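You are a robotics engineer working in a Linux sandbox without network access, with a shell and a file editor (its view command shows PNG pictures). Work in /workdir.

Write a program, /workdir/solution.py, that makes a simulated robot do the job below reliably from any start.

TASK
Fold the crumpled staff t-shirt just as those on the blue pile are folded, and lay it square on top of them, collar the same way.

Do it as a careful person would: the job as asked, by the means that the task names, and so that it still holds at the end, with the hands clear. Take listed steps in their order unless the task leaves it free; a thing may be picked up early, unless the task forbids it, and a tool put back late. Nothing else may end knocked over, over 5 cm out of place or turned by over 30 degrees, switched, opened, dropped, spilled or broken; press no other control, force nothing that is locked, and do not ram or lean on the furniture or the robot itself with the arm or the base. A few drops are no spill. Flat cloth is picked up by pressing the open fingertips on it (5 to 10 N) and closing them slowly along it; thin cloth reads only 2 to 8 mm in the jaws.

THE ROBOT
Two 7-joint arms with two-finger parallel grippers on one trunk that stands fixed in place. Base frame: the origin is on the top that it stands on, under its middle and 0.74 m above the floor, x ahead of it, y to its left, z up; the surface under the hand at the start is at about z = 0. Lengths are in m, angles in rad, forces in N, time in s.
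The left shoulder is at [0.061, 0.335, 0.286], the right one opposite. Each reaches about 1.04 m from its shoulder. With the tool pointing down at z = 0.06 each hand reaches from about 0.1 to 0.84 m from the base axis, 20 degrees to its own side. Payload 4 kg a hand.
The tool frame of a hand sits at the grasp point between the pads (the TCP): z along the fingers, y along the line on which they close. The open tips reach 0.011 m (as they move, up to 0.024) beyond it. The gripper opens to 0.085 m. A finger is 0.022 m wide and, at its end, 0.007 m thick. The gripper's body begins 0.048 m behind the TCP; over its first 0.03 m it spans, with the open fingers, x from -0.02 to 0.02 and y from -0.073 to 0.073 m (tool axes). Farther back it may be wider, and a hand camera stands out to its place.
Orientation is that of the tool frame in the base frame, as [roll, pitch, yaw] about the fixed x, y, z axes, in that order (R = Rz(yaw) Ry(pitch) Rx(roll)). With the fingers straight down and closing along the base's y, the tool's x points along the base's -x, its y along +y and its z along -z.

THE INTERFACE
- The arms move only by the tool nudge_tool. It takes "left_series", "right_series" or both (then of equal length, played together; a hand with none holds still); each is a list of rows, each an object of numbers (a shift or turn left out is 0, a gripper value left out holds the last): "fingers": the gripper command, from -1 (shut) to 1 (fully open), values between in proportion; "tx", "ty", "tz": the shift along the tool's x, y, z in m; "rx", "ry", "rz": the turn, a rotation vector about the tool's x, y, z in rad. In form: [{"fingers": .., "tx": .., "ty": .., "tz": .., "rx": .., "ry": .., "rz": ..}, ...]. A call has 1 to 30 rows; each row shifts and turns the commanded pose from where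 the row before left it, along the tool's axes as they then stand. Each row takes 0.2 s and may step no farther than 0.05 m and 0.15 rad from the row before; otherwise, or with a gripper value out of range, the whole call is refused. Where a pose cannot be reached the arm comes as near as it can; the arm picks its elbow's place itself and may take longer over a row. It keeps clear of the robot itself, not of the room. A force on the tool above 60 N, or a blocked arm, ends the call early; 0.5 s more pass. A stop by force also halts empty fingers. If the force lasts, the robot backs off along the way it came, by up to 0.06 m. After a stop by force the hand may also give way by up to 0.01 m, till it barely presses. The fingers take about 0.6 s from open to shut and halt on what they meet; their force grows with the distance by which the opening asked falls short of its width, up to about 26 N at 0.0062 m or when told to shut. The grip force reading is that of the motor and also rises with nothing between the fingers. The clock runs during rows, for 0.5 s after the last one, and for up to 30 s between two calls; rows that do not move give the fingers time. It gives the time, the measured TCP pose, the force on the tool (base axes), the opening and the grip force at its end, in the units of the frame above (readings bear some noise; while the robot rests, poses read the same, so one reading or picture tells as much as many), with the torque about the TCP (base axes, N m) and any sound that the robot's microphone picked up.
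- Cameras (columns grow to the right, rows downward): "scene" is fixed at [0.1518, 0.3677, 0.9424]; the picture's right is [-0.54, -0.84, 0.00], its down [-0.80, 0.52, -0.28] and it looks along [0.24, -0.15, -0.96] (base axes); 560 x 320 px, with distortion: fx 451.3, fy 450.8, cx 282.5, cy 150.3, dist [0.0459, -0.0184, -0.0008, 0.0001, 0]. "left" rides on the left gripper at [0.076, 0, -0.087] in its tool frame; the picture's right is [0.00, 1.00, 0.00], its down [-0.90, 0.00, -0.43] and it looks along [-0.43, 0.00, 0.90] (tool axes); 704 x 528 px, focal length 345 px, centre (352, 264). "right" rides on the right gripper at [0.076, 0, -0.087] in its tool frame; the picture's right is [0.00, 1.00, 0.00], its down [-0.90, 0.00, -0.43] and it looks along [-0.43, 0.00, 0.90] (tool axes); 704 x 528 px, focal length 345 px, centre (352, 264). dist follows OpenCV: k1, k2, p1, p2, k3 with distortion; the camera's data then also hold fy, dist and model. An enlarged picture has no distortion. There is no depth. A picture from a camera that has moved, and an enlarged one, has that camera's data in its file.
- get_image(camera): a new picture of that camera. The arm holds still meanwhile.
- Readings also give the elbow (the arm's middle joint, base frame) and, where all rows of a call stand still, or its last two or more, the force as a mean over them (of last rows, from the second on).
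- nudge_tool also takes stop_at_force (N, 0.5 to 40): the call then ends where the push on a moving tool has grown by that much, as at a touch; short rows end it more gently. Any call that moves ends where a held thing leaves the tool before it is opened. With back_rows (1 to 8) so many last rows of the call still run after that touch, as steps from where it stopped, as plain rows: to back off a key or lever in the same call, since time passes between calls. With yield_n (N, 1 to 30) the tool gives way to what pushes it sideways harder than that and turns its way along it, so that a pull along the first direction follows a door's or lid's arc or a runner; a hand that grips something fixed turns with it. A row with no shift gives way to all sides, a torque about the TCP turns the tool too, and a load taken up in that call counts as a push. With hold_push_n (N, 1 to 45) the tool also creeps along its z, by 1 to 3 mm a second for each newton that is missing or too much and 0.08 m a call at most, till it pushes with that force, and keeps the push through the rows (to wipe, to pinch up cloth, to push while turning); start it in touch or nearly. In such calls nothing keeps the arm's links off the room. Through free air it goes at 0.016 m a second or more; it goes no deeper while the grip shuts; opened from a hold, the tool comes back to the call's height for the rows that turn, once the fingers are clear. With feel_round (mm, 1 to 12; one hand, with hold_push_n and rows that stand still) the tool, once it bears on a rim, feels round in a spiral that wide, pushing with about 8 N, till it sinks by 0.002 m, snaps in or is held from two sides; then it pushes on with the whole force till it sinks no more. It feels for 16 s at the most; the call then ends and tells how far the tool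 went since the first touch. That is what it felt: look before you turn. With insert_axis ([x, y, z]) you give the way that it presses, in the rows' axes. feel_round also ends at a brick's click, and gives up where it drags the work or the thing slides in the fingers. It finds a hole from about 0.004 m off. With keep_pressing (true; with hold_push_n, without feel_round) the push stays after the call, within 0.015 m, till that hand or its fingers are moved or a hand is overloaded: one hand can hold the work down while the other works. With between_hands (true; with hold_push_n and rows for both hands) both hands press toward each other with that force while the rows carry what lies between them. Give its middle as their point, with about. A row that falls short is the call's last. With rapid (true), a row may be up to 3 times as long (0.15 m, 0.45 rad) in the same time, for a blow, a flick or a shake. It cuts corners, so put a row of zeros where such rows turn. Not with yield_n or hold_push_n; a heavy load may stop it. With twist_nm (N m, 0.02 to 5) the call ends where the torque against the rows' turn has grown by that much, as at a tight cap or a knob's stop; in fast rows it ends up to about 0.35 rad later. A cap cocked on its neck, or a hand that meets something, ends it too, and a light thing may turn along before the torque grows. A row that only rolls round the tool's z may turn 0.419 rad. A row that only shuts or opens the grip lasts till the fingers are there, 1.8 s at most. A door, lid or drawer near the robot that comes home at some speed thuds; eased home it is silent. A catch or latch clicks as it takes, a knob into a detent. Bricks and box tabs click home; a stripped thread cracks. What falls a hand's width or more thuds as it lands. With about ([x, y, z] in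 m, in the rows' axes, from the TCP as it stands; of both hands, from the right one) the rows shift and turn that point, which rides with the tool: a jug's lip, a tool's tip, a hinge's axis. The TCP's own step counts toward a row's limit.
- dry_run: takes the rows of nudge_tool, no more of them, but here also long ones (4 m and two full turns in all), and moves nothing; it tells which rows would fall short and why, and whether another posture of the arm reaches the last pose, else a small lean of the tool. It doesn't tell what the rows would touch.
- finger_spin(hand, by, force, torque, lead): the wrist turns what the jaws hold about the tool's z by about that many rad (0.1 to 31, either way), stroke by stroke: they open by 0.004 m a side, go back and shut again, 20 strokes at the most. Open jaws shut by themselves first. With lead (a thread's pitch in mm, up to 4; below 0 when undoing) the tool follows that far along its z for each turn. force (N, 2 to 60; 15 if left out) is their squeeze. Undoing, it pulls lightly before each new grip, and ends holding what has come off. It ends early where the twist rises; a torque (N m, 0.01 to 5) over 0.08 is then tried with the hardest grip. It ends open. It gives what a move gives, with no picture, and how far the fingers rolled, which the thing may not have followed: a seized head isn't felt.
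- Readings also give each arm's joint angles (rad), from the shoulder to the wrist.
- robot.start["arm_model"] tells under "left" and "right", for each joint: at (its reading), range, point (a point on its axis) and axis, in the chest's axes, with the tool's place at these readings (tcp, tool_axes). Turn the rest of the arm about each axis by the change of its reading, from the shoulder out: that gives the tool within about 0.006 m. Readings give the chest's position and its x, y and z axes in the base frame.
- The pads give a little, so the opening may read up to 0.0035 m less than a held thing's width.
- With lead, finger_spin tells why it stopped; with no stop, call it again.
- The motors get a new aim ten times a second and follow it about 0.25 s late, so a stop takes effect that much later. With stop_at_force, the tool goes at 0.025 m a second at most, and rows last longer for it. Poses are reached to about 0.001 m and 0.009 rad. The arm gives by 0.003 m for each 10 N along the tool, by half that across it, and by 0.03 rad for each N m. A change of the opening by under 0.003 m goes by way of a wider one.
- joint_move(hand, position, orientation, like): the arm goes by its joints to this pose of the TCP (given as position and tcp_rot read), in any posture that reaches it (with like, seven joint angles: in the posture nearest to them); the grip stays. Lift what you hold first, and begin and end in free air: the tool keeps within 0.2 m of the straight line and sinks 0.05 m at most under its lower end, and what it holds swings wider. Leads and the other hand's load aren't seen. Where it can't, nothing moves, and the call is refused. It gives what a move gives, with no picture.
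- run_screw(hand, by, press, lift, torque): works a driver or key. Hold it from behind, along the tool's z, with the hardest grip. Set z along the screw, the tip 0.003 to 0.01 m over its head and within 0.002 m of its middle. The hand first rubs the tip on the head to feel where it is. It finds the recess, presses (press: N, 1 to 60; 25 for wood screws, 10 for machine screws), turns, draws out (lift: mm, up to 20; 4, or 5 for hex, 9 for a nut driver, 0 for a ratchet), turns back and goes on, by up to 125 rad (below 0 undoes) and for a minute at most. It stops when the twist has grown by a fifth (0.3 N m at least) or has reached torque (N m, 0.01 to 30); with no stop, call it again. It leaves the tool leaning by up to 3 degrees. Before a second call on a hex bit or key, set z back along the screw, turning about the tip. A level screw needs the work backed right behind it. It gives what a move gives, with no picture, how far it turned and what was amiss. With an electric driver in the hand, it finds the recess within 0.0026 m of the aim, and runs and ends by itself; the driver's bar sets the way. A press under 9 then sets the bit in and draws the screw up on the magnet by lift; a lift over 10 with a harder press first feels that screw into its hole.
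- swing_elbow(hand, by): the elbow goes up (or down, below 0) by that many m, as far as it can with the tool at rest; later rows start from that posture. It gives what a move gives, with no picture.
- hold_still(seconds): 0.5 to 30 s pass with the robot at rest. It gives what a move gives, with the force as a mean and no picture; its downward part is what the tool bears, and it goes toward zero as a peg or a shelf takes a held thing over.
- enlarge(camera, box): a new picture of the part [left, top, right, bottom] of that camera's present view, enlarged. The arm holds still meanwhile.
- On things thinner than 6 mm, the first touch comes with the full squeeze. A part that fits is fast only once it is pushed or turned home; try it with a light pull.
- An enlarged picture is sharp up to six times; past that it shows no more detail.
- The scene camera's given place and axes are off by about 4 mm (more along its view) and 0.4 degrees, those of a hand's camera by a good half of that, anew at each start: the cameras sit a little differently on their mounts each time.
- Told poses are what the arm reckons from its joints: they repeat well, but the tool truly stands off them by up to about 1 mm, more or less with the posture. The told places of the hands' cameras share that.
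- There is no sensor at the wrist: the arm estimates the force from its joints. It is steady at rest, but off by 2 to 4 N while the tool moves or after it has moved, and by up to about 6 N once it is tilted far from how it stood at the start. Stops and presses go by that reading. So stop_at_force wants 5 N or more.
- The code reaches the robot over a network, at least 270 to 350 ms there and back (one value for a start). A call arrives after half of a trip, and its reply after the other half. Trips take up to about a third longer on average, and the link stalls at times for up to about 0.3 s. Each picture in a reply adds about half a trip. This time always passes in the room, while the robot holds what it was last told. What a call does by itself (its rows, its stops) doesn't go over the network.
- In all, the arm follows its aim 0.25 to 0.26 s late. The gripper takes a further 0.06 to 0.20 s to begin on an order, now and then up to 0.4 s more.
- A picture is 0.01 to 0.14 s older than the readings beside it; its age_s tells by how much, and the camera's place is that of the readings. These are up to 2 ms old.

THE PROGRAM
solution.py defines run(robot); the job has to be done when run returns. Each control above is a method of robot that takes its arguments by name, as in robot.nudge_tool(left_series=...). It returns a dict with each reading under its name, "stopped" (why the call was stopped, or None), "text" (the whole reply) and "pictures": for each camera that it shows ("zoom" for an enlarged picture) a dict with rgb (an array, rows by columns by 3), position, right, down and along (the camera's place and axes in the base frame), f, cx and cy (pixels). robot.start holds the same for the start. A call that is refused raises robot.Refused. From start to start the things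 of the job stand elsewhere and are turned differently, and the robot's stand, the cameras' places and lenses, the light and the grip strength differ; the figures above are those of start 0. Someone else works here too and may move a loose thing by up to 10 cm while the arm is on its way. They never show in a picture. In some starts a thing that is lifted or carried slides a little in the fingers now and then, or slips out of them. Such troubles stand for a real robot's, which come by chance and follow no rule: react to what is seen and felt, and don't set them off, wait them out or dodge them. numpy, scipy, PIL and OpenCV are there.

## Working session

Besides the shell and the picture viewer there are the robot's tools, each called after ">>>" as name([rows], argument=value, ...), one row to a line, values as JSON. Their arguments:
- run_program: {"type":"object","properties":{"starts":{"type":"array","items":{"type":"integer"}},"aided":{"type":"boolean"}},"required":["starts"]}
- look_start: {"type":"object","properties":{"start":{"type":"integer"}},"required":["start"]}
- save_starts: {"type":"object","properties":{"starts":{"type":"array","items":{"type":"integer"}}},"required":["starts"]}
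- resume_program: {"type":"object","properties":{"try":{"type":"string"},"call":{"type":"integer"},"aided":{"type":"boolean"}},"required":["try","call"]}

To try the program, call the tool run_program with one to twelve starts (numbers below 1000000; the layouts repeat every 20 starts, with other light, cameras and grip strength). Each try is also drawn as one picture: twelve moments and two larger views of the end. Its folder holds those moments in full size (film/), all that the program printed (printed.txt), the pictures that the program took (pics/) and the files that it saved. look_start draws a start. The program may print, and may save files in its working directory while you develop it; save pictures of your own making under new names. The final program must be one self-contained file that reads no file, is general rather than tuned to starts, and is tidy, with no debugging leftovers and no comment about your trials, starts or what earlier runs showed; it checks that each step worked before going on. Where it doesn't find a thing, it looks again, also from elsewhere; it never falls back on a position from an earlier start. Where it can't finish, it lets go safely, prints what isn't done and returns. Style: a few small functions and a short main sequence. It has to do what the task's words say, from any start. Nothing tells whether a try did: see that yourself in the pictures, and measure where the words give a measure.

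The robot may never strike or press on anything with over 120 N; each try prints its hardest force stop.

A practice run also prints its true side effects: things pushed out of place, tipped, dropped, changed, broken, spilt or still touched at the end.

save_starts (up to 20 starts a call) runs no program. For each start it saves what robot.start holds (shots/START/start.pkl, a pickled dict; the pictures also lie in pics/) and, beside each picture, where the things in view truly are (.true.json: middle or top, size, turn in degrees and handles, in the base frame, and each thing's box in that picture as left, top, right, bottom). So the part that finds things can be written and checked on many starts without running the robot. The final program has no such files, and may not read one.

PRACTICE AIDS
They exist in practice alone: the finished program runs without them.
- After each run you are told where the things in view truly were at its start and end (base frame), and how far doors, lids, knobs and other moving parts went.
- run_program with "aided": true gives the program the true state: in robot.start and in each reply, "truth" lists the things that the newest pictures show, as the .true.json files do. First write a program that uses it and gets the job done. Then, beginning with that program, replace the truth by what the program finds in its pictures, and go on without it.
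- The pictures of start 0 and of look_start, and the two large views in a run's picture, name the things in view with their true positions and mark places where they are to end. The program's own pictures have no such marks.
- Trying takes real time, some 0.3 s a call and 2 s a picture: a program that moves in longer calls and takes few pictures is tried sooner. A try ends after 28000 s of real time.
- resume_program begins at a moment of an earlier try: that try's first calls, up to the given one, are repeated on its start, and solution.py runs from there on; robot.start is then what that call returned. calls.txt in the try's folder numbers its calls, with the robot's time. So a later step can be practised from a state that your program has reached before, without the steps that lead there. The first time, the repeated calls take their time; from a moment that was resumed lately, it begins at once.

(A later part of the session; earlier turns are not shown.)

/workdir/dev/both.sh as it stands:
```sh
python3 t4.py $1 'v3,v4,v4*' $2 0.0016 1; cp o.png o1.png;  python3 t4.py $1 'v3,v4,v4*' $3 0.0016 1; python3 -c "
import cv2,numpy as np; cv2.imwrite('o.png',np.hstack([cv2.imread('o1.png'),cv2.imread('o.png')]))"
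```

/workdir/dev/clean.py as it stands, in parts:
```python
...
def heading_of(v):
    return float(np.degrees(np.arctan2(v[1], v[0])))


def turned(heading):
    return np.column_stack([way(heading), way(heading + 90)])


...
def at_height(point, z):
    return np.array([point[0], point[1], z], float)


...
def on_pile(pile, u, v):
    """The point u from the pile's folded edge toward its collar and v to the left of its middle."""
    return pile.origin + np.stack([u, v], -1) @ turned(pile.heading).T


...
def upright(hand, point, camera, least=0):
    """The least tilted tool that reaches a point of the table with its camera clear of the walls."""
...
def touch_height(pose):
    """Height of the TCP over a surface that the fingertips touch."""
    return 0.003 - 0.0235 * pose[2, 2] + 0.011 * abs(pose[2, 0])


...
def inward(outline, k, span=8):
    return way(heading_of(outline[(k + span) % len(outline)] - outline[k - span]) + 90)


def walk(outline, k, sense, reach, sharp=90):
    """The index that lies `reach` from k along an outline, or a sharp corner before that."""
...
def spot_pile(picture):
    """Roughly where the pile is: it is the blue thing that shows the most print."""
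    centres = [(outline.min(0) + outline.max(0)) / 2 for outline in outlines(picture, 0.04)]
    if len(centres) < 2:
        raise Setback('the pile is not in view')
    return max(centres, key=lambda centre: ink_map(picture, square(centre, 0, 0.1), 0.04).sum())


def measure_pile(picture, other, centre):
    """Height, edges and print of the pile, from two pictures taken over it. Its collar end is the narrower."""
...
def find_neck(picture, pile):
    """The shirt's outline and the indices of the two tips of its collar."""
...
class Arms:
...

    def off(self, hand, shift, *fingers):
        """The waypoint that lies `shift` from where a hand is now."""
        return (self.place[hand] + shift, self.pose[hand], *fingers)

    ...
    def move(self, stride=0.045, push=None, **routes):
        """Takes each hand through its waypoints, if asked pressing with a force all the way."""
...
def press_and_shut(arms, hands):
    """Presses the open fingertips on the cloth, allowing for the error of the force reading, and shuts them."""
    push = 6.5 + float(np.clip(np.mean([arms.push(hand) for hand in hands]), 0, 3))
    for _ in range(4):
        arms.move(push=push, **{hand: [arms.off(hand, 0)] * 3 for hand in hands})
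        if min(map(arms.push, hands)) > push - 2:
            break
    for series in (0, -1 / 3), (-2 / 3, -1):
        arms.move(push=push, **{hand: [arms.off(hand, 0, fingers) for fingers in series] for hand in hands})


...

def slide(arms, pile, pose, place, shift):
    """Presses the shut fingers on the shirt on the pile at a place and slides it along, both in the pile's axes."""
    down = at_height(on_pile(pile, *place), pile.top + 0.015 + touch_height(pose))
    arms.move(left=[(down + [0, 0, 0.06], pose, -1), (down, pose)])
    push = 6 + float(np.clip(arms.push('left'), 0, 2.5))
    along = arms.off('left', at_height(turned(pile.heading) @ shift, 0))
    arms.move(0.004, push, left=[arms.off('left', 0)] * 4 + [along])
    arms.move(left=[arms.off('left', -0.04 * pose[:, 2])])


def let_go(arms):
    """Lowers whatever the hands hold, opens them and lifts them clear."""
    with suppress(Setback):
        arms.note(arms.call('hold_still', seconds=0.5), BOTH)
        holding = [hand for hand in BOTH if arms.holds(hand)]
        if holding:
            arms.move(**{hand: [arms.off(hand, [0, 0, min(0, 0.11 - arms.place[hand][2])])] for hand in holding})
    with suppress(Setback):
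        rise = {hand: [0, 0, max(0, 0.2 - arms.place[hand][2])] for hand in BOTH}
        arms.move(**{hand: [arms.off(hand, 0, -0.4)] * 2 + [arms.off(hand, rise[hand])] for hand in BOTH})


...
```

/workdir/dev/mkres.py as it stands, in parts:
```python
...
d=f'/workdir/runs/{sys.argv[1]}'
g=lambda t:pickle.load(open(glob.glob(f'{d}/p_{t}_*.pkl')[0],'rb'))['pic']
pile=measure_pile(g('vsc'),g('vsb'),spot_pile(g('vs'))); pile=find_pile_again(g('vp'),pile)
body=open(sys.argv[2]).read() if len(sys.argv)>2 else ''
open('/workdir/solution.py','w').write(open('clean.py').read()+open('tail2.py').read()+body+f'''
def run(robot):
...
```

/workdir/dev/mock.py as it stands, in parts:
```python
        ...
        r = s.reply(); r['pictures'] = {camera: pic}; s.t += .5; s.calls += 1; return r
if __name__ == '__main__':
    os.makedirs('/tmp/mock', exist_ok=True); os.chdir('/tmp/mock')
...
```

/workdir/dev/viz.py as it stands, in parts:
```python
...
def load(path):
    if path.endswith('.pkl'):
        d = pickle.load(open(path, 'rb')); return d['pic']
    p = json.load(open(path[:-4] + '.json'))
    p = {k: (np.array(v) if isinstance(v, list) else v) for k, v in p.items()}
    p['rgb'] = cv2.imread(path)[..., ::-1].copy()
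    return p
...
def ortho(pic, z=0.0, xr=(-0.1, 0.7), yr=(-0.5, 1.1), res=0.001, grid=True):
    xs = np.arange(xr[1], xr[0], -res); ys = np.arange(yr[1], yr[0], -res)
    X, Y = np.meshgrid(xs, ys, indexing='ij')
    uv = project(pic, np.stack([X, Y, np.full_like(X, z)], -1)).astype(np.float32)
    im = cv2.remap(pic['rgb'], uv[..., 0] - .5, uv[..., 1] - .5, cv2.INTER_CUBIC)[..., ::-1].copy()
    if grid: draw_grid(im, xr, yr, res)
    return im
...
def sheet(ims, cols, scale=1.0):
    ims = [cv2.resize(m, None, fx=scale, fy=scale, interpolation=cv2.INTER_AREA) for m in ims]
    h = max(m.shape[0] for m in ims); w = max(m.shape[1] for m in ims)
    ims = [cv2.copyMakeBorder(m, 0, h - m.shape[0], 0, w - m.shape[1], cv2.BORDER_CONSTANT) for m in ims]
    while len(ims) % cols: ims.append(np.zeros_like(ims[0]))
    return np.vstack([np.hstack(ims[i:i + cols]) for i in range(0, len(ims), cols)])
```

```bash
cd /workdir/dev; cut -c1-220 ../runs/035_start98/log.txt | grep -v -E '^(right|left|chest)'; python3 t4.py 034 'v4,v4b,v4c,v4d' 98 0.001 1; cp o.png o1.png; python3 t4.py 035 'v4,v4b,v4c,v4d' 98 0.001 1; python3 -c "
import cv2,numpy as np; cv2.imwrite('o.png',np.vstack([cv2.imread('o1.png'),cv2.imread('o.png')]))"
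```

```text
  [__init__/<module>] real 2 t 225.2 | l [0.1955, 0.742, 0.3897] F [-1.1, 0.5, 0.0] o 0.0851 q [-0.7, 0.1, 0.6, 1.5, -0.0, 1.3, -0.3] | r [0.461, -0.0794, 0.3006] F [1.3, -1.6, 1.1] o 0.0851 q [0.5, 0.4, -0.1, 1.4, 0.0, 
  [look/square_up] real 3 t 226.5 | l [0.1943, 0.7415, 0.3896] F [-1.4, 0.1, 0.5] o 0.0851 q [-0.7, 0.1, 0.6, 1.5, -0.0, 1.3, -0.3] 
  pic v4
top [ 0.018  -0.1454  0.0008  0.0194  7.9002] over
  [slide/square_up] real 17 t 230.8 | l [0.082, 0.6865, 0.0796] F [0.0, -0.7, 0.8] o 0.0 q [-0.9, 0.5, 0.5, 2.3, -0.1, 0.3, -0.1] 
  [slide/square_up] real 90 t 235.0 | l [0.0703, 0.6793, 0.1141] F [0.2, -1.1, 0.5] o 0.0 q [-0.9, 0.4, 0.6, 2.3, -0.0, 0.4, -0.1] 
t: 235.0
a touch in row 11; it went on from row 12
  [look/square_up] real 99 t 238.2 | l [0.1942, 0.7421, 0.3899] F [0.6, 0.6, -0.3] o 0.0851 q [-0.6, 0.2, 0.7, 1.5, -0.0, 1.3, -0.3] 
  pic v4b
top [ 0.0042 -0.1431  0.0089  0.0121  6.151 ] over
  [slide/square_up] real 109 t 241.9 | l [0.0676, 0.6892, 0.0785] F [1.0, -0.4, 0.9] o 0.0 q [-1.0, 0.5, 0.5, 2.3, -0.1, 0.3, -0.0] 
  [slide/square_up] real 158 t 246.3 | l [0.0624, 0.6822, 0.1143] F [0.7, -0.6, -1.2] o 0.0 q [-0.9, 0.4, 0.6, 2.3, -0.1, 0.4, -0.0] 
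t: 246.3
a touch in row 10; it went on from row 12
  [look/square_up] real 161 t 248.7 | l [0.195, 0.7394, 0.3901] F [-0.5, -0.5, -0.3] o 0.0851 q [-0.6, 0.1, 0.7, 1.5, -0.0, 1.3, -0.3] 
  pic v4c
top [ 0.0032 -0.1429  0.0086  0.0125  2.7053] over
  [slide/square_up] real 178 t 253.0 | l [0.0678, 0.69, 0.0797] F [0.0, -2.1, -0.7] o 0.0 q [-0.9, 0.5, 0.6, 2.3, -0.2, 0.3, 0.0] 
  [slide/square_up] real 223 t 257.1 | l [0.0619, 0.6826, 0.1146] F [0.7, 0.0, -1.3] o 0.0 q [-0.9, 0.4, 0.7, 2.3, -0.1, 0.4, -0.0] 
t: 257.1
a touch in row 10; it went on from row 12
  [look/square_up] real 228 t 259.6 | l [0.1948, 0.7425, 0.3903] F [0.6, -0.4, 0.8] o 0.0851 q [-0.6, 0.2, 0.8, 1.5, -0.1, 1.4, -0.2] 
  pic v4d
top [ 0.0027 -0.1429  0.0095  0.0129  1.6837] over
```

View /workdir/dev/o.png

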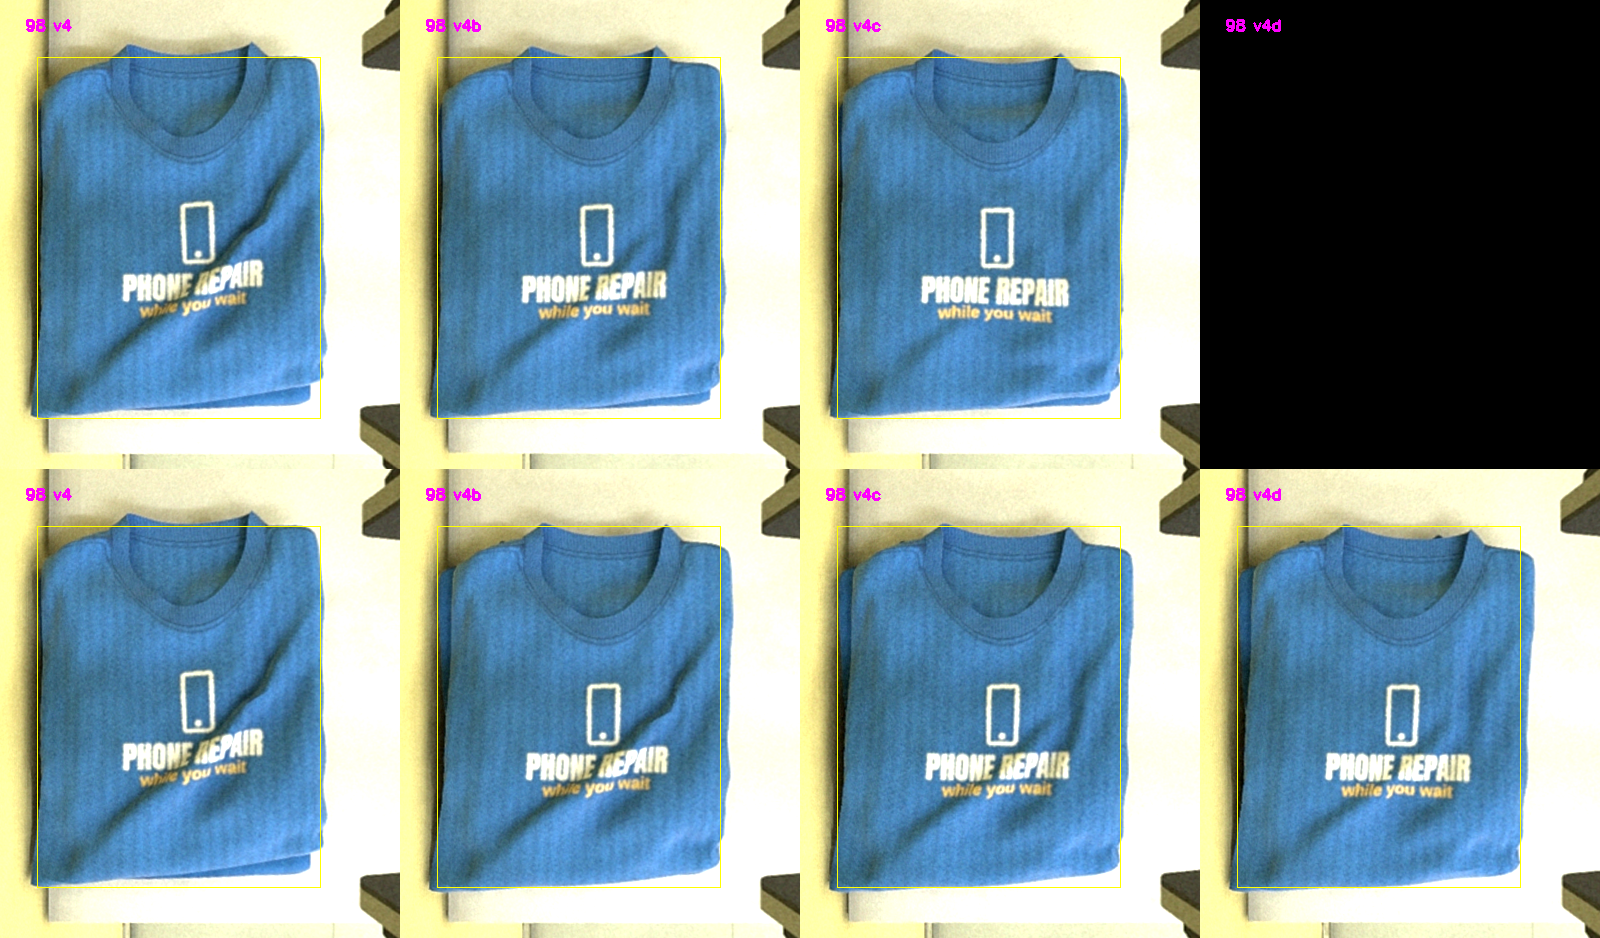

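```bash
cd /workdir/dev; python3 - <<'E'
s=open('clean.py').read()
a=s.index('def slide('); b=s.index('def let_go(')
s=s[:a]+'''def slide(arms, pile, pose, place, shift):
    """Slides the shirt on the pile with a brief press of the shut fingers; place and shift are in the pile's axes."""
    down = at_height(on_pile(pile, *place), pile.top + 0.016 + touch_height(pose))
    arms.move(left=[(down + [0, 0, 0.06], pose, -1), (down, pose)])
    along = at_height(turned(pile.heading) @ shift, 0)
    stroke = [f * along for f in (0, 0, 0, 0, 0.5, 1, 1)] + [along - 0.044 * pose[:, 2]]
    arms.move(push=arms.reading_of(6, ['left']), left=[arms.off('left', step) for step in stroke])


'''+s[b:]
s=s.replace('''    def off(self, hand, shift, *fingers):''','''    def reading_of(self, force, hands):
        """What a push of this force will read as, given what the hands read before they bear on anything."""
        return force + float(np.clip(np.mean([self.push(hand) for hand in hands]), 0, 3))

    def off(self, hand, shift, *fingers):''')
s=s.replace('''    """Presses the open fingertips on the cloth, allowing for the error of the force reading, and shuts them."""
    push = 6.5 + float(np.clip(np.mean([arms.push(hand) for hand in hands]), 0, 3))
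''','''    """Presses the open fingertips on the cloth and shuts them slowly along it."""
    push = arms.reading_of(6.5, hands)
''')
open('clean.py','w').write(s)
E
awk 'length>120' clean.py; python3 replay.py final.py clean.py 96 99 | cut -c1-200; cat clean.py tail2.py > ../solution.py; cp clean.py old/clean_036.py; python3 mock.py 92 | tail -8
```

```text
96 same 79 79
99 differs at 79 of 85 83 last pic v4 ('nudge', [9, 0], None, array([ 0.0859,  0.6852,  0.0721,  0.4599, -0.08  ,  0.3   ,  0.0255,
        0.085 ])) ('nudge', [9, 0], None, array([ 0.0929,  0.6852,  0.0751,  0.4599, -0.08  ,  0.3   ,  0.004 ,
        0.085 ]))
=== start 92
Not done: the shirt does not lie neatly folded on the pile (its edges are out of line).
sim time 176
```

>>> run_program(starts=[105,106,107,108,109,110,111,112,113,114,115,116])

```text
start 105: the program ran to its end; ended at 238 s after 92 calls; force stops 0; side effects: none; picture: runs/036_start105/film.png
truly, at the start (base frame, m): crumpled staff t-shirt middle [0.285, 0.465, 0.021], its own corners (two of the hem, then the upper outer ends) [[0.192, 0.576, 0.002], [0.162, 0.446, 0.001], [0.187, 0.591, 0.025], [0.373, 0.459, 0.027]], the middle of its top edge [0.504, 0.529, 0.002], 27% lying open; folded staff t-shirt middle [0.195, 0.802, 0.029], turned -89.0 degrees; folded staff t-shirt middle [0.201, 0.794, 0.009], turned -91.0 degrees
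truly, at the end (base frame, m): crumpled staff t-shirt middle [0.168, 0.789, 0.051], its own corners (two of the hem, then the upper outer ends) [[0.29, 0.839, 0.049], [0.268, 0.714, 0.053], [0.244, 0.848, 0.054], [0.247, 0.755, 0.047]], the middle of its top edge [0.342, 0.767, 0.041], 29% lying open; folded staff t-shirt middle [0.193, 0.804, 0.029], turned -88.0 degrees; folded staff t-shirt middle [0.201, 0.795, 0.009], turned -91.0 degrees

start 106: the program ran to its end; ended at 227 s after 88 calls; force stops 0; side effects: none; picture: runs/036_start106/film.png
truly, at the start (base frame, m): crumpled staff t-shirt middle [0.237, 0.468, 0.021], its own corners (two of the hem, then the upper outer ends) [[0.136, 0.572, 0.002], [0.116, 0.44, 0.001], [0.13, 0.587, 0.025], [0.325, 0.469, 0.027]], the middle of its top edge [0.451, 0.549, 0.002], 27% lying open
truly, at the end (base frame, m): crumpled staff t-shirt middle [0.182, 0.791, 0.051], its own corners (two of the hem, then the upper outer ends) [[0.306, 0.849, 0.05], [0.316, 0.71, 0.046], [0.24, 0.846, 0.053], [0.249, 0.757, 0.046]], the middle of its top edge [0.368, 0.794, 0.041], 30% lying open; folded staff t-shirt middle [0.195, 0.802, 0.029], turned -89.0 degrees; folded staff t-shirt middle [0.201, 0.794, 0.009], turned -91.0 degrees

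start 107: the program ran to its end; ended at 227 s after 85 calls; force stops 0; side effects: none; picture: runs/036_start107/film.png
truly, at the start (base frame, m): crumpled staff t-shirt middle [0.231, 0.472, 0.021], its own corners (two of the hem, then the upper outer ends) [[0.129, 0.575, 0.002], [0.11, 0.443, 0.001], [0.123, 0.589, 0.025], [0.319, 0.473, 0.027]], the middle of its top edge [0.444, 0.554, 0.002], 27% lying open; folded staff t-shirt middle [0.195, 0.802, 0.029], turned -89.0 degrees; folded staff t-shirt middle [0.201, 0.794, 0.009], turned -91.0 degrees
truly, at the end (base frame, m): crumpled staff t-shirt middle [0.174, 0.811, 0.052], its own corners (two of the hem, then the upper outer ends) [[0.302, 0.826, 0.052], [0.307, 0.734, 0.047], [0.226, 0.886, 0.058], [0.211, 0.777, 0.051]], the middle of its top edge [0.361, 0.815, 0.041], 27% lying open; folded staff t-shirt middle [0.195, 0.802, 0.029], turned -89.0 degrees; folded staff t-shirt middle [0.201, 0.794, 0.009], turned -91.0 degrees

start 108: the program ran to its end; ended at 229 s after 85 calls; force stops 0; side effects: none; picture: runs/036_start108/film.png
truly, at the start (base frame, m): crumpled staff t-shirt middle [0.29, 0.446, 0.021], its own corners (two of the hem, then the upper outer ends) [[0.204, 0.563, 0.002], [0.166, 0.435, 0.001], [0.2, 0.578, 0.025], [0.377, 0.435, 0.027]], the middle of its top edge [0.513, 0.497, 0.002], 27% lying open
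truly, at the end (base frame, m): crumpled staff t-shirt middle [0.178, 0.789, 0.052], its own corners (two of the hem, then the upper outer ends) [[0.315, 0.849, 0.049], [0.301, 0.686, 0.048], [0.245, 0.841, 0.05], [0.244, 0.74, 0.046]], the middle of its top edge [0.356, 0.774, 0.041], 29% lying open; folded staff t-shirt middle [0.193, 0.804, 0.029], turned -88.0 degrees; folded staff t-shirt middle [0.201, 0.795, 0.009], turned -91.0 degrees
Not done: the shirt does not lie neatly folded on the pile (its edges are out of line).

start 109: the program ran to its end; ended at 223 s after 88 calls; force stops 0; side effects: none; picture: runs/036_start109/film.png
truly, at the start (base frame, m): crumpled staff t-shirt middle [0.299, 0.448, 0.021], its own corners (two of the hem, then the upper outer ends) [[0.204, 0.557, 0.002], [0.177, 0.426, 0.001], [0.199, 0.572, 0.025], [0.388, 0.445, 0.027]], the middle of its top edge [0.517, 0.518, 0.002], 26% lying open; folded staff t-shirt middle [0.195, 0.802, 0.029], turned -89.0 degrees; folded staff t-shirt middle [0.201, 0.794, 0.009], turned -91.0 degrees
truly, at the end (base frame, m): crumpled staff t-shirt middle [0.181, 0.813, 0.051], its own corners (two of the hem, then the upper outer ends) [[0.313, 0.859, 0.054], [0.303, 0.745, 0.047], [0.241, 0.881, 0.053], [0.241, 0.749, 0.049]], the middle of its top edge [0.36, 0.813, 0.041], 27% lying open; folded staff t-shirt middle [0.192, 0.804, 0.029], turned -88.0 degrees; folded staff t-shirt middle [0.201, 0.795, 0.009], turned -91.0 degrees

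start 110: the program ran to its end; ended at 237 s after 90 calls; force stops 0; side effects: none; picture: runs/036_start110/film.png
truly, at the start (base frame, m): crumpled staff t-shirt middle [0.279, 0.462, 0.021], its own corners (two of the hem, then the upper outer ends) [[0.176, 0.563, 0.002], [0.158, 0.432, 0.001], [0.169, 0.578, 0.025], [0.367, 0.465, 0.027]], the middle of its top edge [0.491, 0.548, 0.002], 27% lying open
truly, at the end (base frame, m): crumpled staff t-shirt middle [0.169, 0.789, 0.052], its own corners (two of the hem, then the upper outer ends) [[0.282, 0.827, 0.046], [0.281, 0.732, 0.042], [0.227, 0.851, 0.067], [0.227, 0.743, 0.051]], the middle of its top edge [0.35, 0.777, 0.041], 28% lying open; folded staff t-shirt middle [0.189, 0.805, 0.029], turned -89.0 degrees; folded staff t-shirt middle [0.201, 0.795, 0.009], turned -91.0 degrees

start 111: the program ran to its end; ended at 243 s after 95 calls; force stops 0; side effects: none; picture: runs/036_start111/film.png
truly, at the start (base frame, m): crumpled staff t-shirt middle [0.265, 0.445, 0.021], its own corners (two of the hem, then the upper outer ends) [[0.173, 0.557, 0.002], [0.141, 0.428, 0.001], [0.168, 0.572, 0.025], [0.353, 0.439, 0.027]], the middle of its top edge [0.485, 0.508, 0.002], 26% lying open; folded staff t-shirt middle [0.195, 0.802, 0.029], turned -89.0 degrees; folded staff t-shirt middle [0.201, 0.794, 0.009], turned -91.0 degrees
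truly, at the end (base frame, m): crumpled staff t-shirt middle [0.181, 0.791, 0.051], its own corners (two of the hem, then the upper outer ends) [[0.301, 0.826, 0.049], [0.304, 0.702, 0.047], [0.247, 0.857, 0.058], [0.249, 0.728, 0.048]], the middle of its top edge [0.357, 0.801, 0.041], 28% lying open; folded staff t-shirt middle [0.195, 0.802, 0.029], turned -89.0 degrees; folded staff t-shirt middle [0.201, 0.794, 0.009], turned -91.0 degrees
Not done: the shirt does not lie neatly folded on the pile (its edges are out of line).

start 112: the program ran to its end; ended at 254 s after 99 calls; force stops 0; side effects: none; picture: runs/036_start112/film.png
truly, at the start (base frame, m): crumpled staff t-shirt middle [0.269, 0.48, 0.021], its own corners (two of the hem, then the upper outer ends) [[0.168, 0.584, 0.002], [0.148, 0.453, 0.001], [0.162, 0.599, 0.025], [0.357, 0.481, 0.027]], the middle of its top edge [0.483, 0.561, 0.002], 27% lying open; folded staff t-shirt middle [0.195, 0.802, 0.029], turned -89.0 degrees
truly, at the end (base frame, m): crumpled staff t-shirt middle [0.179, 0.796, 0.05], its own corners (two of the hem, then the upper outer ends) [[0.307, 0.848, 0.048], [0.336, 0.728, 0.044], [0.23, 0.862, 0.054], [0.229, 0.758, 0.05]], the middle of its top edge [0.365, 0.799, 0.041], 29% lying open; folded staff t-shirt middle [0.194, 0.802, 0.029], turned -89.0 degrees; folded staff t-shirt middle [0.201, 0.794, 0.009], turned -91.0 degrees

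start 113: the program ran to its end; ended at 245 s after 94 calls; force stops 0; side effects: none; picture: runs/036_start113/film.png
truly, at the start (base frame, m): crumpled staff t-shirt middle [0.268, 0.446, 0.022], its own corners (two of the hem, then the upper outer ends) [[0.164, 0.546, 0.002], [0.148, 0.414, 0.001], [0.157, 0.561, 0.025], [0.356, 0.45, 0.027]], the middle of its top edge [0.479, 0.534, 0.002], 27% lying open; folded staff t-shirt middle [0.195, 0.802, 0.029], turned -89.0 degrees; folded staff t-shirt middle [0.201, 0.794, 0.009], turned -91.0 degrees
truly, at the end (base frame, m): crumpled staff t-shirt middle [0.185, 0.809, 0.052], its own corners (two of the hem, then the upper outer ends) [[0.328, 0.854, 0.049], [0.324, 0.733, 0.048], [0.263, 0.85, 0.06], [0.231, 0.773, 0.044]], the middle of its top edge [0.365, 0.838, 0.041], 27% lying open; folded staff t-shirt middle [0.192, 0.804, 0.029], turned -88.0 degrees; folded staff t-shirt middle [0.201, 0.795, 0.009], turned -91.0 degrees

start 114: the program ran to its end; ended at 224 s after 86 calls; force stops 0; side effects: none; picture: runs/036_start114/film.png
truly, at the start (base frame, m): crumpled staff t-shirt middle [0.295, 0.473, 0.021], its own corners (two of the hem, then the upper outer ends) [[0.196, 0.579, 0.002], [0.173, 0.448, 0.001], [0.19, 0.594, 0.025], [0.383, 0.472, 0.027]], the middle of its top edge [0.51, 0.549, 0.002], 27% lying open
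truly, at the end (base frame, m): crumpled staff t-shirt middle [0.167, 0.788, 0.053], its own corners (two of the hem, then the upper outer ends) [[0.281, 0.849, 0.054], [0.273, 0.688, 0.055], [0.227, 0.854, 0.069], [0.254, 0.746, 0.044]], the middle of its top edge [0.351, 0.775, 0.041], 28% lying open; folded staff t-shirt middle [0.193, 0.804, 0.029], turned -88.0 degrees; folded staff t-shirt middle [0.2, 0.796, 0.009], turned -91.0 degrees

start 115: the program ran to its end; ended at 237 s after 94 calls; force stops 0; side effects: none; picture: runs/036_start115/film.png
truly, at the start (base frame, m): crumpled staff t-shirt middle [0.279, 0.435, 0.021], its own corners (two of the hem, then the upper outer ends) [[0.199, 0.556, 0.002], [0.154, 0.43, 0.001], [0.196, 0.571, 0.025], [0.366, 0.42, 0.027]], the middle of its top edge [0.504, 0.475, 0.002], 27% lying open
truly, at the end (base frame, m): crumpled staff t-shirt middle [0.176, 0.791, 0.052], its own corners (two of the hem, then the upper outer ends) [[0.297, 0.815, 0.049], [0.294, 0.713, 0.046], [0.234, 0.86, 0.058], [0.202, 0.753, 0.05]], the middle of its top edge [0.367, 0.777, 0.041], 28% lying open; folded staff t-shirt middle [0.192, 0.804, 0.029], turned -88.0 degrees; folded staff t-shirt middle [0.2, 0.796, 0.009], turned -91.0 degrees

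start 116: the program ran to its end; ended at 78 s after 36 calls; force stops 0; side effects: none; picture: runs/036_start116/film.png
truly, at the start (base frame, m): crumpled staff t-shirt middle [0.26, 0.445, 0.022], its own corners (two of the hem, then the upper outer ends) [[0.151, 0.54, 0.002], [0.142, 0.407, 0.001], [0.144, 0.554, 0.025], [0.348, 0.453, 0.027]], the middle of its top edge [0.467, 0.543, 0.002], 27% lying open
truly, at the end (base frame, m): crumpled staff t-shirt middle [0.363, 0.295, 0.015], its own corners (two of the hem, then the upper outer ends) [[0.285, 0.505, 0.006], [0.166, 0.392, 0.001], [0.466, 0.488, 0.017], [0.447, 0.214, 0.024]], the middle of its top edge [0.569, 0.129, 0.002], 37% lying open
Not done: the shirt does not lie neatly folded on the pile (turn over: the place to take hold of is out of reach).
```

```bash
cd /workdir/dev; for d in $(ls -d ../runs/036_start* | sort -V); do echo == $d T: $(grep 'draw_taut' $d/log.txt | wc -l) $(cat $d/printed.txt); grep -E '^(top|SETB)' $d/log.txt | cut -c1-200; done; sh both.sh 036 105,106,107,108,109,110 111,112,113,114,115,105
```

```text
== ../runs/036_start105 T: 7
top [ 0.017  -0.1491  0.0112  0.0196  5.0803] over
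top [ 0.0013 -0.149   0.0186  0.0208  5.7399] over
top [-0.0157 -0.1407  0.0187  0.0228  4.1944] over
== ../runs/036_start106 T: 8
top [ 0.012  -0.1571  0.0108  0.0149  2.8361] over
top [ 0.0043 -0.1555  0.0119  0.0146  1.1639] over
== ../runs/036_start107 T: 7
top [ 0.0047 -0.1301 -0.0073  0.006   4.1945] over
top [ 0.0028 -0.13   -0.0081  0.007   1.4673] over
== ../runs/036_start108 T: 6 Not done: the shirt does not lie neatly folded on the pile (its edges are out of line).
top [ 0.029  -0.1534  0.0063  0.0186  3.2038] over
top [ 0.0037 -0.149   0.0183  0.025   3.5987] over
== ../runs/036_start109 T: 9
top [ 0.0063 -0.1336 -0.0095  0.011   3.2006] over
top [ 0.0046 -0.1333 -0.0089  0.0112  1.4338] over
== ../runs/036_start110 T: 9
top [ 0.006  -0.1451  0.0033  0.0087  2.4995] over
top [-0.0045 -0.1486  0.0132  0.0146  1.9701] over
== ../runs/036_start111 T: 8 Not done: the shirt does not lie neatly folded on the pile (its edges are out of line).
top [ 0.0043 -0.1429  0.0178  0.0266  8.0046] over
top [ 0.0042 -0.1424  0.0175  0.0264  3.3532] over
top [ 0.0041 -0.1425  0.0183  0.0263  0.4529] over
top [ 0.0042 -0.1416  0.0177  0.0261  0.2935] over
== ../runs/036_start112 T: 9
SETBACK the place to take hold of is out of reach
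top [ 0.0034 -0.1524  0.0094  0.0152  3.2611] over
top [ 0.0028 -0.1479  0.0086  0.0157  2.1472] over
top [ 0.0026 -0.1468  0.0083  0.0158  1.2955] over
== ../runs/036_start113 T: 7
top [ 0.017  -0.1314 -0.0034  0.0126  7.4754] over
top [ 0.013  -0.131  -0.0022  0.0115  2.9226] over
top [ 0.0053 -0.1315 -0.0007  0.01    1.0714] over
== ../runs/036_start114 T: 5
top [ 0.016  -0.1349  0.0004  0.0151  7.0761] over
top [-0.0014 -0.1352  0.0066  0.0139  6.3886] over
top [-0.0095 -0.1402  0.011   0.0182  5.4619] over
== ../runs/036_start115 T: 9
top [ 0.008  -0.1419  0.0161  0.0173  2.2494] over
top [ 0.0014 -0.1372  0.0158  0.0181  1.3771] over
== ../runs/036_start116 T: 0 Not done: the shirt does not lie neatly folded on the pile (turn over: the place to take hold of is out of reach).
SETBACK the place to take hold of is out of reach
SETBACK the place to take hold of is out of reach
SETBACK the place to take hold of is out of reach
```

View /workdir/dev/o.png

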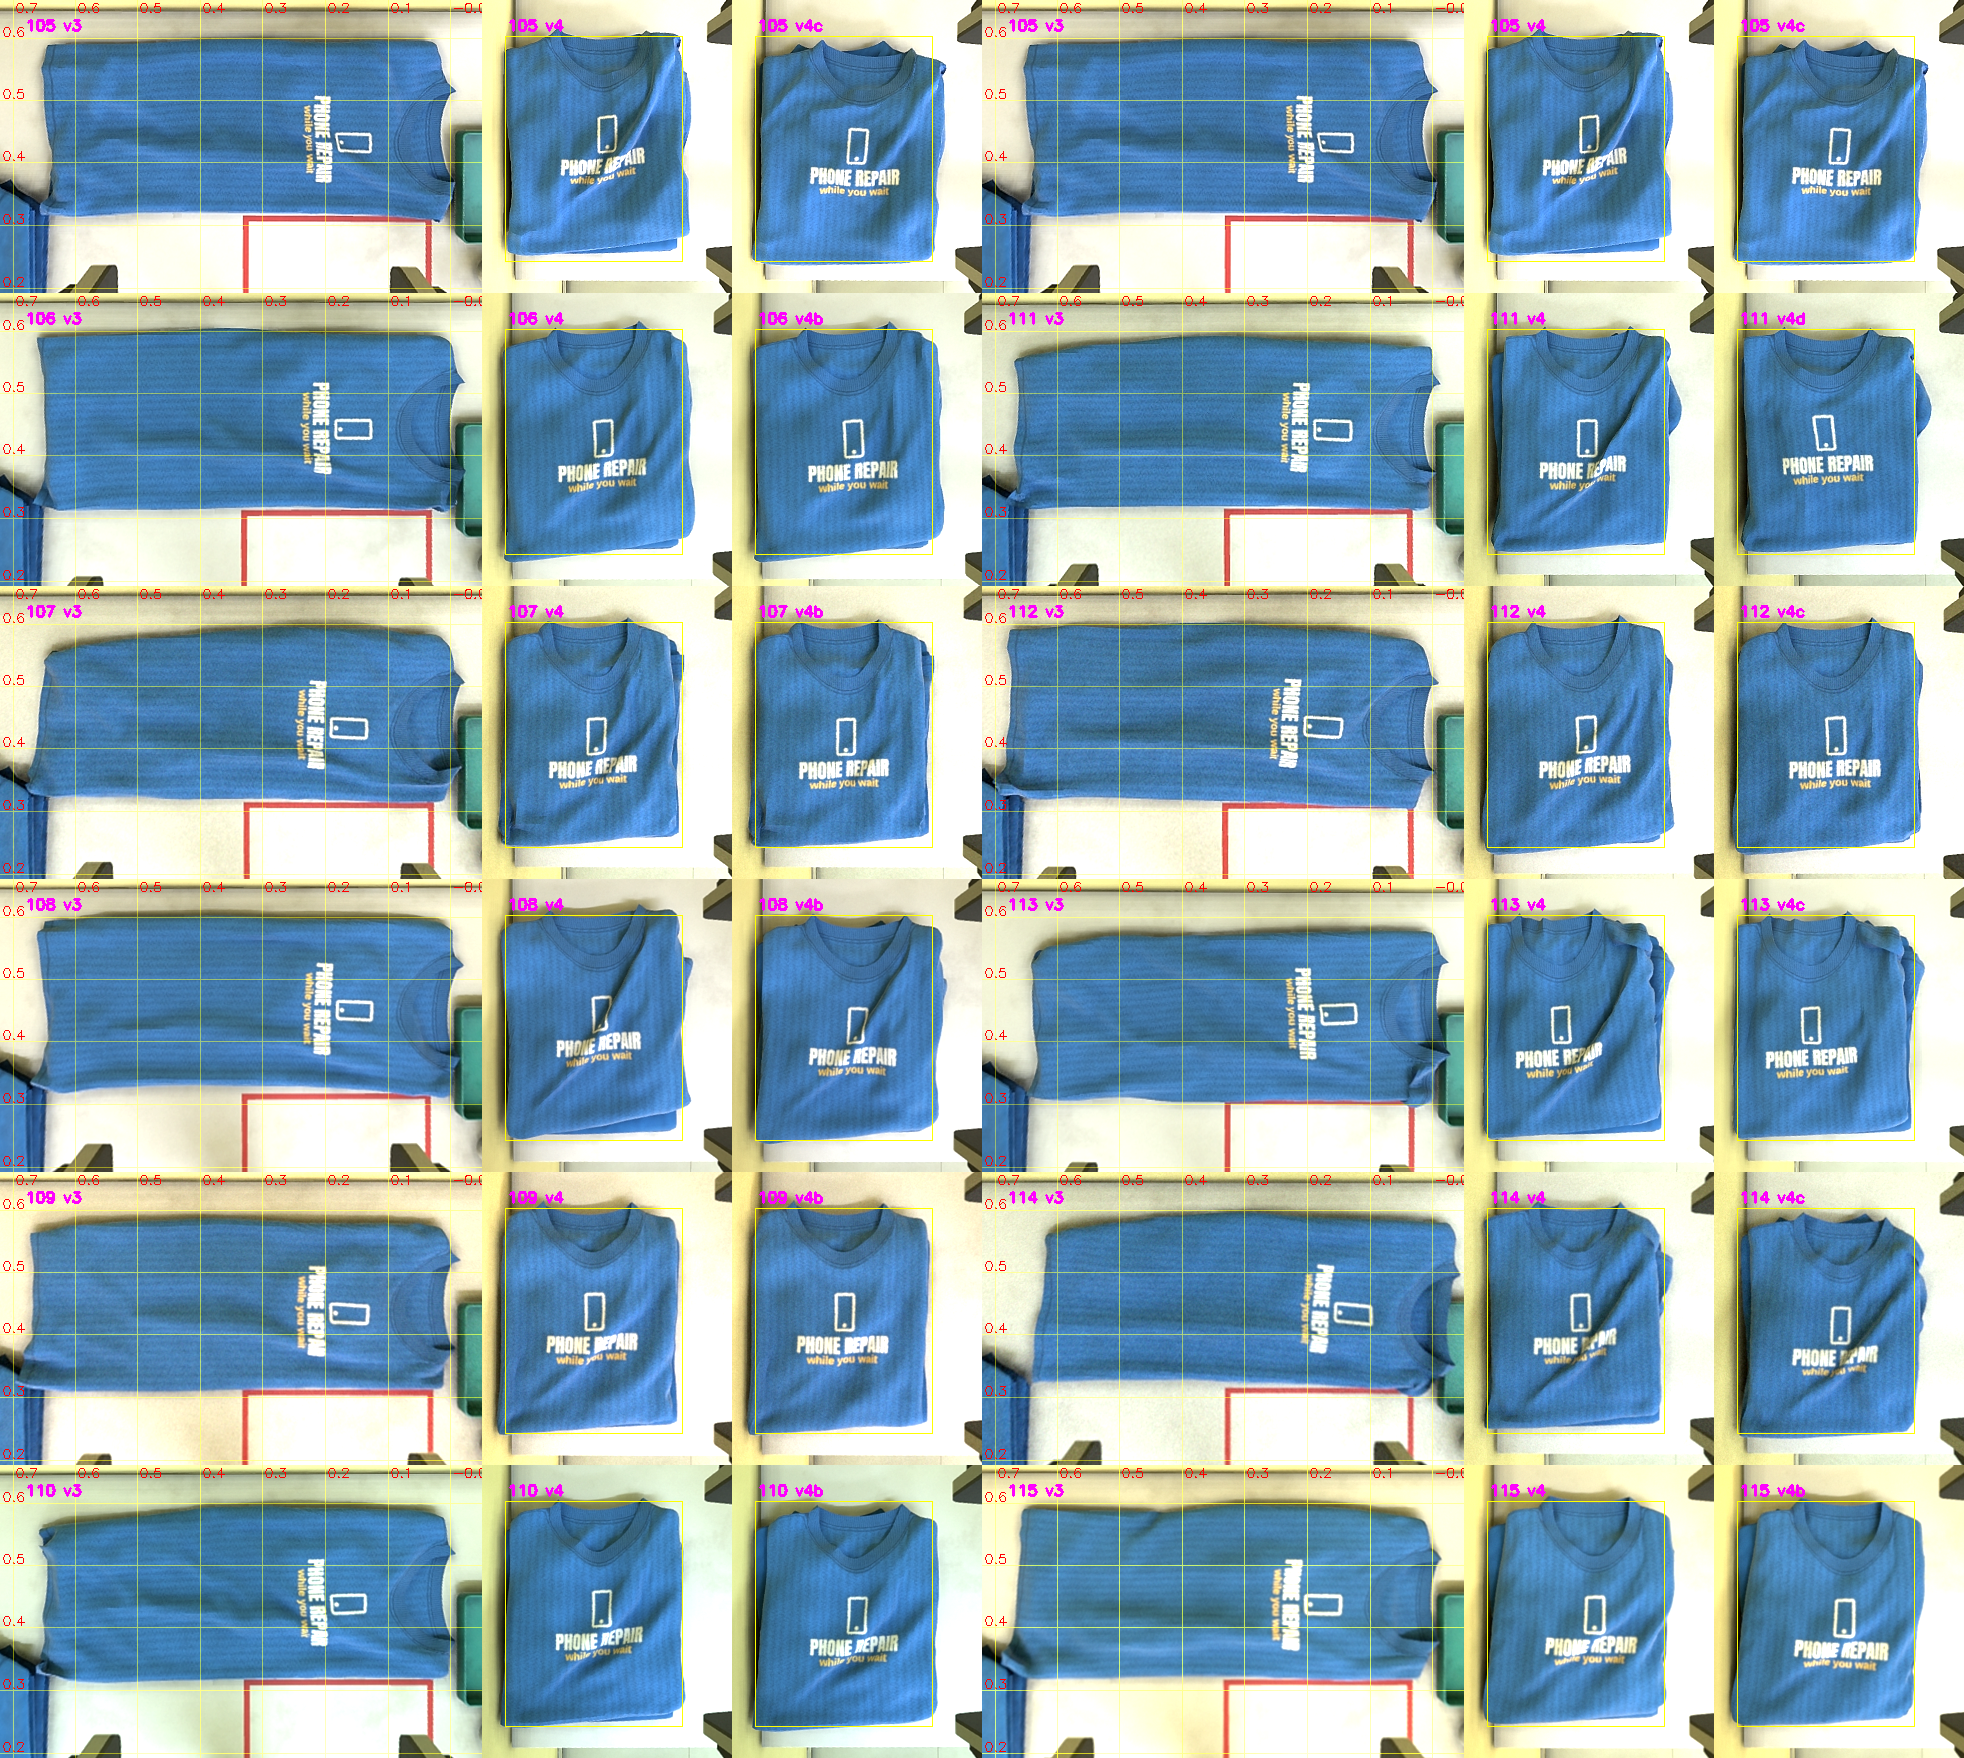

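```bash
cd /workdir/dev; cut -c1-150 ../runs/036_start116/log.txt | tail -22; cat > t15.py <<'E'
import pickle,glob,sys,re,numpy as np
from clean import *
import clean, viz
np.set_printoptions(precision=3,suppress=True,legacy='1.25')
def getpile(d):
    g=lambda t:pickle.load(open(glob.glob(f'{d}/p_{t}_*.pkl')[0],'rb'))['pic']
    return measure_pile(g('vsc'),g('vsb'),spot_pile(g('vs')))
if __name__=='__main__':
  ims=[]
  for d in sorted([d for r in sys.argv[1].split(',') for d in glob.glob(f'/workdir/runs/{r}_start*')],key=lambda d:int(d.split('start')[1])):
    pile=getpile(d)
    for f in sorted(glob.glob(f'{d}/p_v1*_left.pkl'))[:2]:
        pic=pickle.load(open(f,'rb'))['pic']
        outline,i,j=find_neck(pic,pile)
        k = walk(outline, j, 1, 0.125, 80)
        left, lh = outline[k] + 0.005 * inward(outline, k), heading_of(-inward(outline, k, 12))
        rh = heading_of(outline[j] - outline[i]) - 115
        right = outline[i] + turned(rh) @ [-0.018, -0.04]
        def tl(h,p,c):
            try: return round(np.degrees(np.arccos(-upright(h,p,c)[2,2])))
            except Setback: return None
        print(d[-12:],f.split('/p_')[1][:3],'L',left,round(lh),tl('left',left,lh),'R',right,round(rh),tl('right',right,rh))
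        if d.split('start')[1] in sys.argv[2].split(','):
            xr,yr,res=(0.1,0.68),(-.05,.65),0.0015
            im=viz.ortho(pic,z=.008,xr=xr,yr=yr,res=res,grid=True)
            for p in (left,right,outline[i],outline[j]): cv2.circle(im,(int((yr[1]-p[1])/res),int((xr[1]-p[0])/res)),4,(0,0,255),2)
            cv2.putText(im,d[-3:],(25,30),0,.7,(255,0,255),2); ims.append(im)
  cv2.imwrite('o.png',viz.sheet(ims,3,1))
E
python3 t15.py 026,028,036 116,112,106,107
```

```text
  [bring_round/<module>] real 312 t 49.5 | l [0.5507, 0.0303, 0.0299] F [-1.2, 1.3, 3.3] o 0.0032 q [0.5, 0.8, -0.1, 1.6, 0.1, 0.6, 0.1] 
  [bring_round/<module>] real 328 t 50.7 | l [0.55, 0.0302, 0.0285] F [-1.2, -0.1, -0.5] o 0.034 q [0.5, 0.8, -0.1, 1.6, 0.1, 0.6, 0.1] 
  [look/turn_over] real 347 t 54.1 | l [0.4792, 0.3202, 0.4604] F [0.2, -0.4, -0.1] o 0.0852 q [0.1, 0.2, 0.1, 1.1, -0.0, 1.8, 0.0] 
  pic v1
  [repose/turn_over] real 349 t 55.7 | r [0.4602, -0.0801, 0.2998] F [0.6, -0.2, 0.4] o 0.0852 q [0.6, 0.4, 0.1, 1.4, -0.0, 1.4, 0.1] 
SETBACK the place to take hold of is out of reach
  [let_go/let_go] real 351 t 57.0 | l [0.4799, 0.3199, 0.4601] F [0.2, 0.0, -0.2] o 0.0852 q [0.1, 0.2, 0.1, 1.1, -0.0, 1.8, -0.0] | r [0.4602, -0.080
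  [let_go/let_go] real 352 t 59.0 | l [0.4799, 0.3199, 0.4601] F [0.3, 0.1, 0.0] o 0.0256 q [0.1, 0.2, 0.1, 1.1, -0.0, 1.8, -0.0] | r [0.4602, -0.0801
  [look/turn_over] real 353 t 60.8 | l [0.4799, 0.3198, 0.46] F [0.5, 0.0, -0.1] o 0.0852 q [0.1, 0.2, 0.1, 1.1, -0.0, 1.8, 0.0] 
  pic v1b
  [look/turn_over] real 357 t 63.7 | l [0.4806, 0.4391, 0.4398] F [0.4, 0.8, -0.4] o 0.0852 q [-0.1, 0.3, 0.2, 1.1, -0.1, 1.7, 0.3] 
  pic v1c
  [repose/turn_over] real 360 t 65.3 | r [0.4601, -0.0801, 0.2998] F [0.7, -0.9, 0.7] o 0.026 q [0.6, 0.4, 0.1, 1.4, -0.0, 1.4, 0.1] 
SETBACK the place to take hold of is out of reach
  [let_go/let_go] real 360 t 66.6 | l [0.4806, 0.4392, 0.4397] F [0.3, 0.8, -0.4] o 0.0852 q [-0.1, 0.3, 0.2, 1.1, -0.1, 1.7, 0.3] | r [0.4601, -0.080
  [let_go/let_go] real 363 t 69.4 | l [0.481, 0.4399, 0.4395] F [0.3, 0.6, -0.2] o 0.0252 q [-0.1, 0.3, 0.2, 1.1, -0.1, 1.7, 0.3] | r [0.4601, -0.0801
  [look/turn_over] real 364 t 71.7 | l [0.4786, 0.3207, 0.46] F [-0.1, 1.4, -1.2] o 0.0848 q [0.1, 0.2, 0.1, 1.1, -0.0, 1.8, 0.0] 
  pic v1d
  [repose/turn_over] real 367 t 73.3 | r [0.4602, -0.0801, 0.2997] F [1.2, -0.7, 0.5] o 0.026 q [0.6, 0.4, 0.1, 1.4, -0.0, 1.4, 0.1] 
SETBACK the place to take hold of is out of reach
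  [let_go/let_go] real 368 t 74.7 | l [0.4786, 0.3207, 0.46] F [0.0, 1.4, -1.4] o 0.0848 q [0.1, 0.2, 0.1, 1.1, -0.0, 1.8, 0.0] | r [0.4601, -0.0801, 
  [let_go/let_go] real 370 t 77.7 | l [0.4793, 0.3205, 0.4596] F [-0.3, 1.4, 0.0] o 0.0252 q [0.1, 0.2, 0.1, 1.1, -0.0, 1.8, 0.0] | r [0.4601, -0.0801
/026_start79 v1_ L [0.565 0.325] 18 18 R [0.577 0.036] -28 24
/026_start81 v1_ L [0.539 0.323] 21 2 R [0.538 0.05 ] -32 0
/026_start82 v1_ L [0.552 0.333] 21 10 R [0.568 0.039] -27 18
/026_start83 v1_ L [0.558 0.335] 19 14 R [0.566 0.044] -29 16
/026_start84 v1_ L [0.555 0.328] 19 12 R [0.565 0.037] -29 16
/026_start85 v1_ L [0.562 0.328] 17 18 R [0.563 0.039] -31 14
/026_start86 v1_ L [0.55  0.334] 21 10 R [0.574 0.046] -26 22
/026_start87 v1_ L [0.548 0.334] 20 8 R [0.563 0.042] -27 16
/026_start88 v1_ L [0.553 0.32 ] 16 12 R [0.552 0.031] -29 8
/026_start89 v1_ L [0.553 0.32 ] 15 12 R [0.55  0.026] -29 6
/026_start90 v1_ L [0.549 0.32 ] 15 10 R [0.549 0.028] -29 6
/026_start91 v1_ L [0.553 0.328] 19 12 R [0.561 0.032] -29 14
/028_start92 v1_ L [0.56  0.308] 13 16 R [0.553 0.019] -31 8
/028_start93 v1_ L [0.539 0.333] 20 2 R [0.565 0.044] -23 18
/028_start94 v1_ L [0.559 0.323] 15 16 R [0.548 0.032] -30 4
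/028_start95 v1_ L [0.542 0.331] 17 4 R [0.552 0.039] -28 8
/028_start96 v1_ L [0.547 0.324] 21 6 R [0.569 0.033] -26 20
/028_start97 v1_ L [0.561 0.331] 20 16 R [0.573 0.039] -29 22
/028_start98 v1_ L [0.551 0.34 ] 19 10 R [0.569 0.049] -27 20
/028_start99 v1_ L [0.563 0.326] 17 18 R [0.567 0.033] -30 18
028_start101 v1_ L [0.561 0.332] 18 16 R [0.569 0.04 ] -29 18
028_start102 v1_ L [0.549 0.325] 20 8 R [0.558 0.032] -28 12
028_start103 v1_ L [0.56  0.331] 20 16 R [0.574 0.039] -28 22
028_start104 v1_ L [0.558 0.328] 18 14 R [0.562 0.035] -30 14
036_start105 v1_ L [0.557 0.318] 16 14 R [0.556 0.029] -30 10
036_start106 v1_ L [0.555 0.329] 21 12 R [0.569 0.035] -28 18
036_start107 v1_ L [0.552 0.32 ] 20 10 R [0.568 0.027] -27 18
036_start108 v1_ L [0.553 0.316] 15 12 R [0.552 0.026] -29 8
036_start109 v1_ L [0.551 0.315] 16 10 R [0.548 0.023] -29 4
036_start110 v1_ L [0.556 0.313] 16 14 R [0.564 0.024] -28 16
036_start111 v1_ L [0.551 0.327] 19 10 R [0.573 0.04 ] -26 22
036_start112 v1_ L [0.231 0.311] -125 0 R [0.194 0.546] -213 NoneTraceback (most recent call last):
  File "/workdir/dev/t15.py", line 14, in <module>
    outline,i,j=find_neck(pic,pile)
                ~~~~~~~~~^^^^^^^^^^
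  File "/workdir/dev/clean.py", line 327, in find_neck
    raise Setback('the collar is not in view')
clean.Setback: the collar is not in view
```

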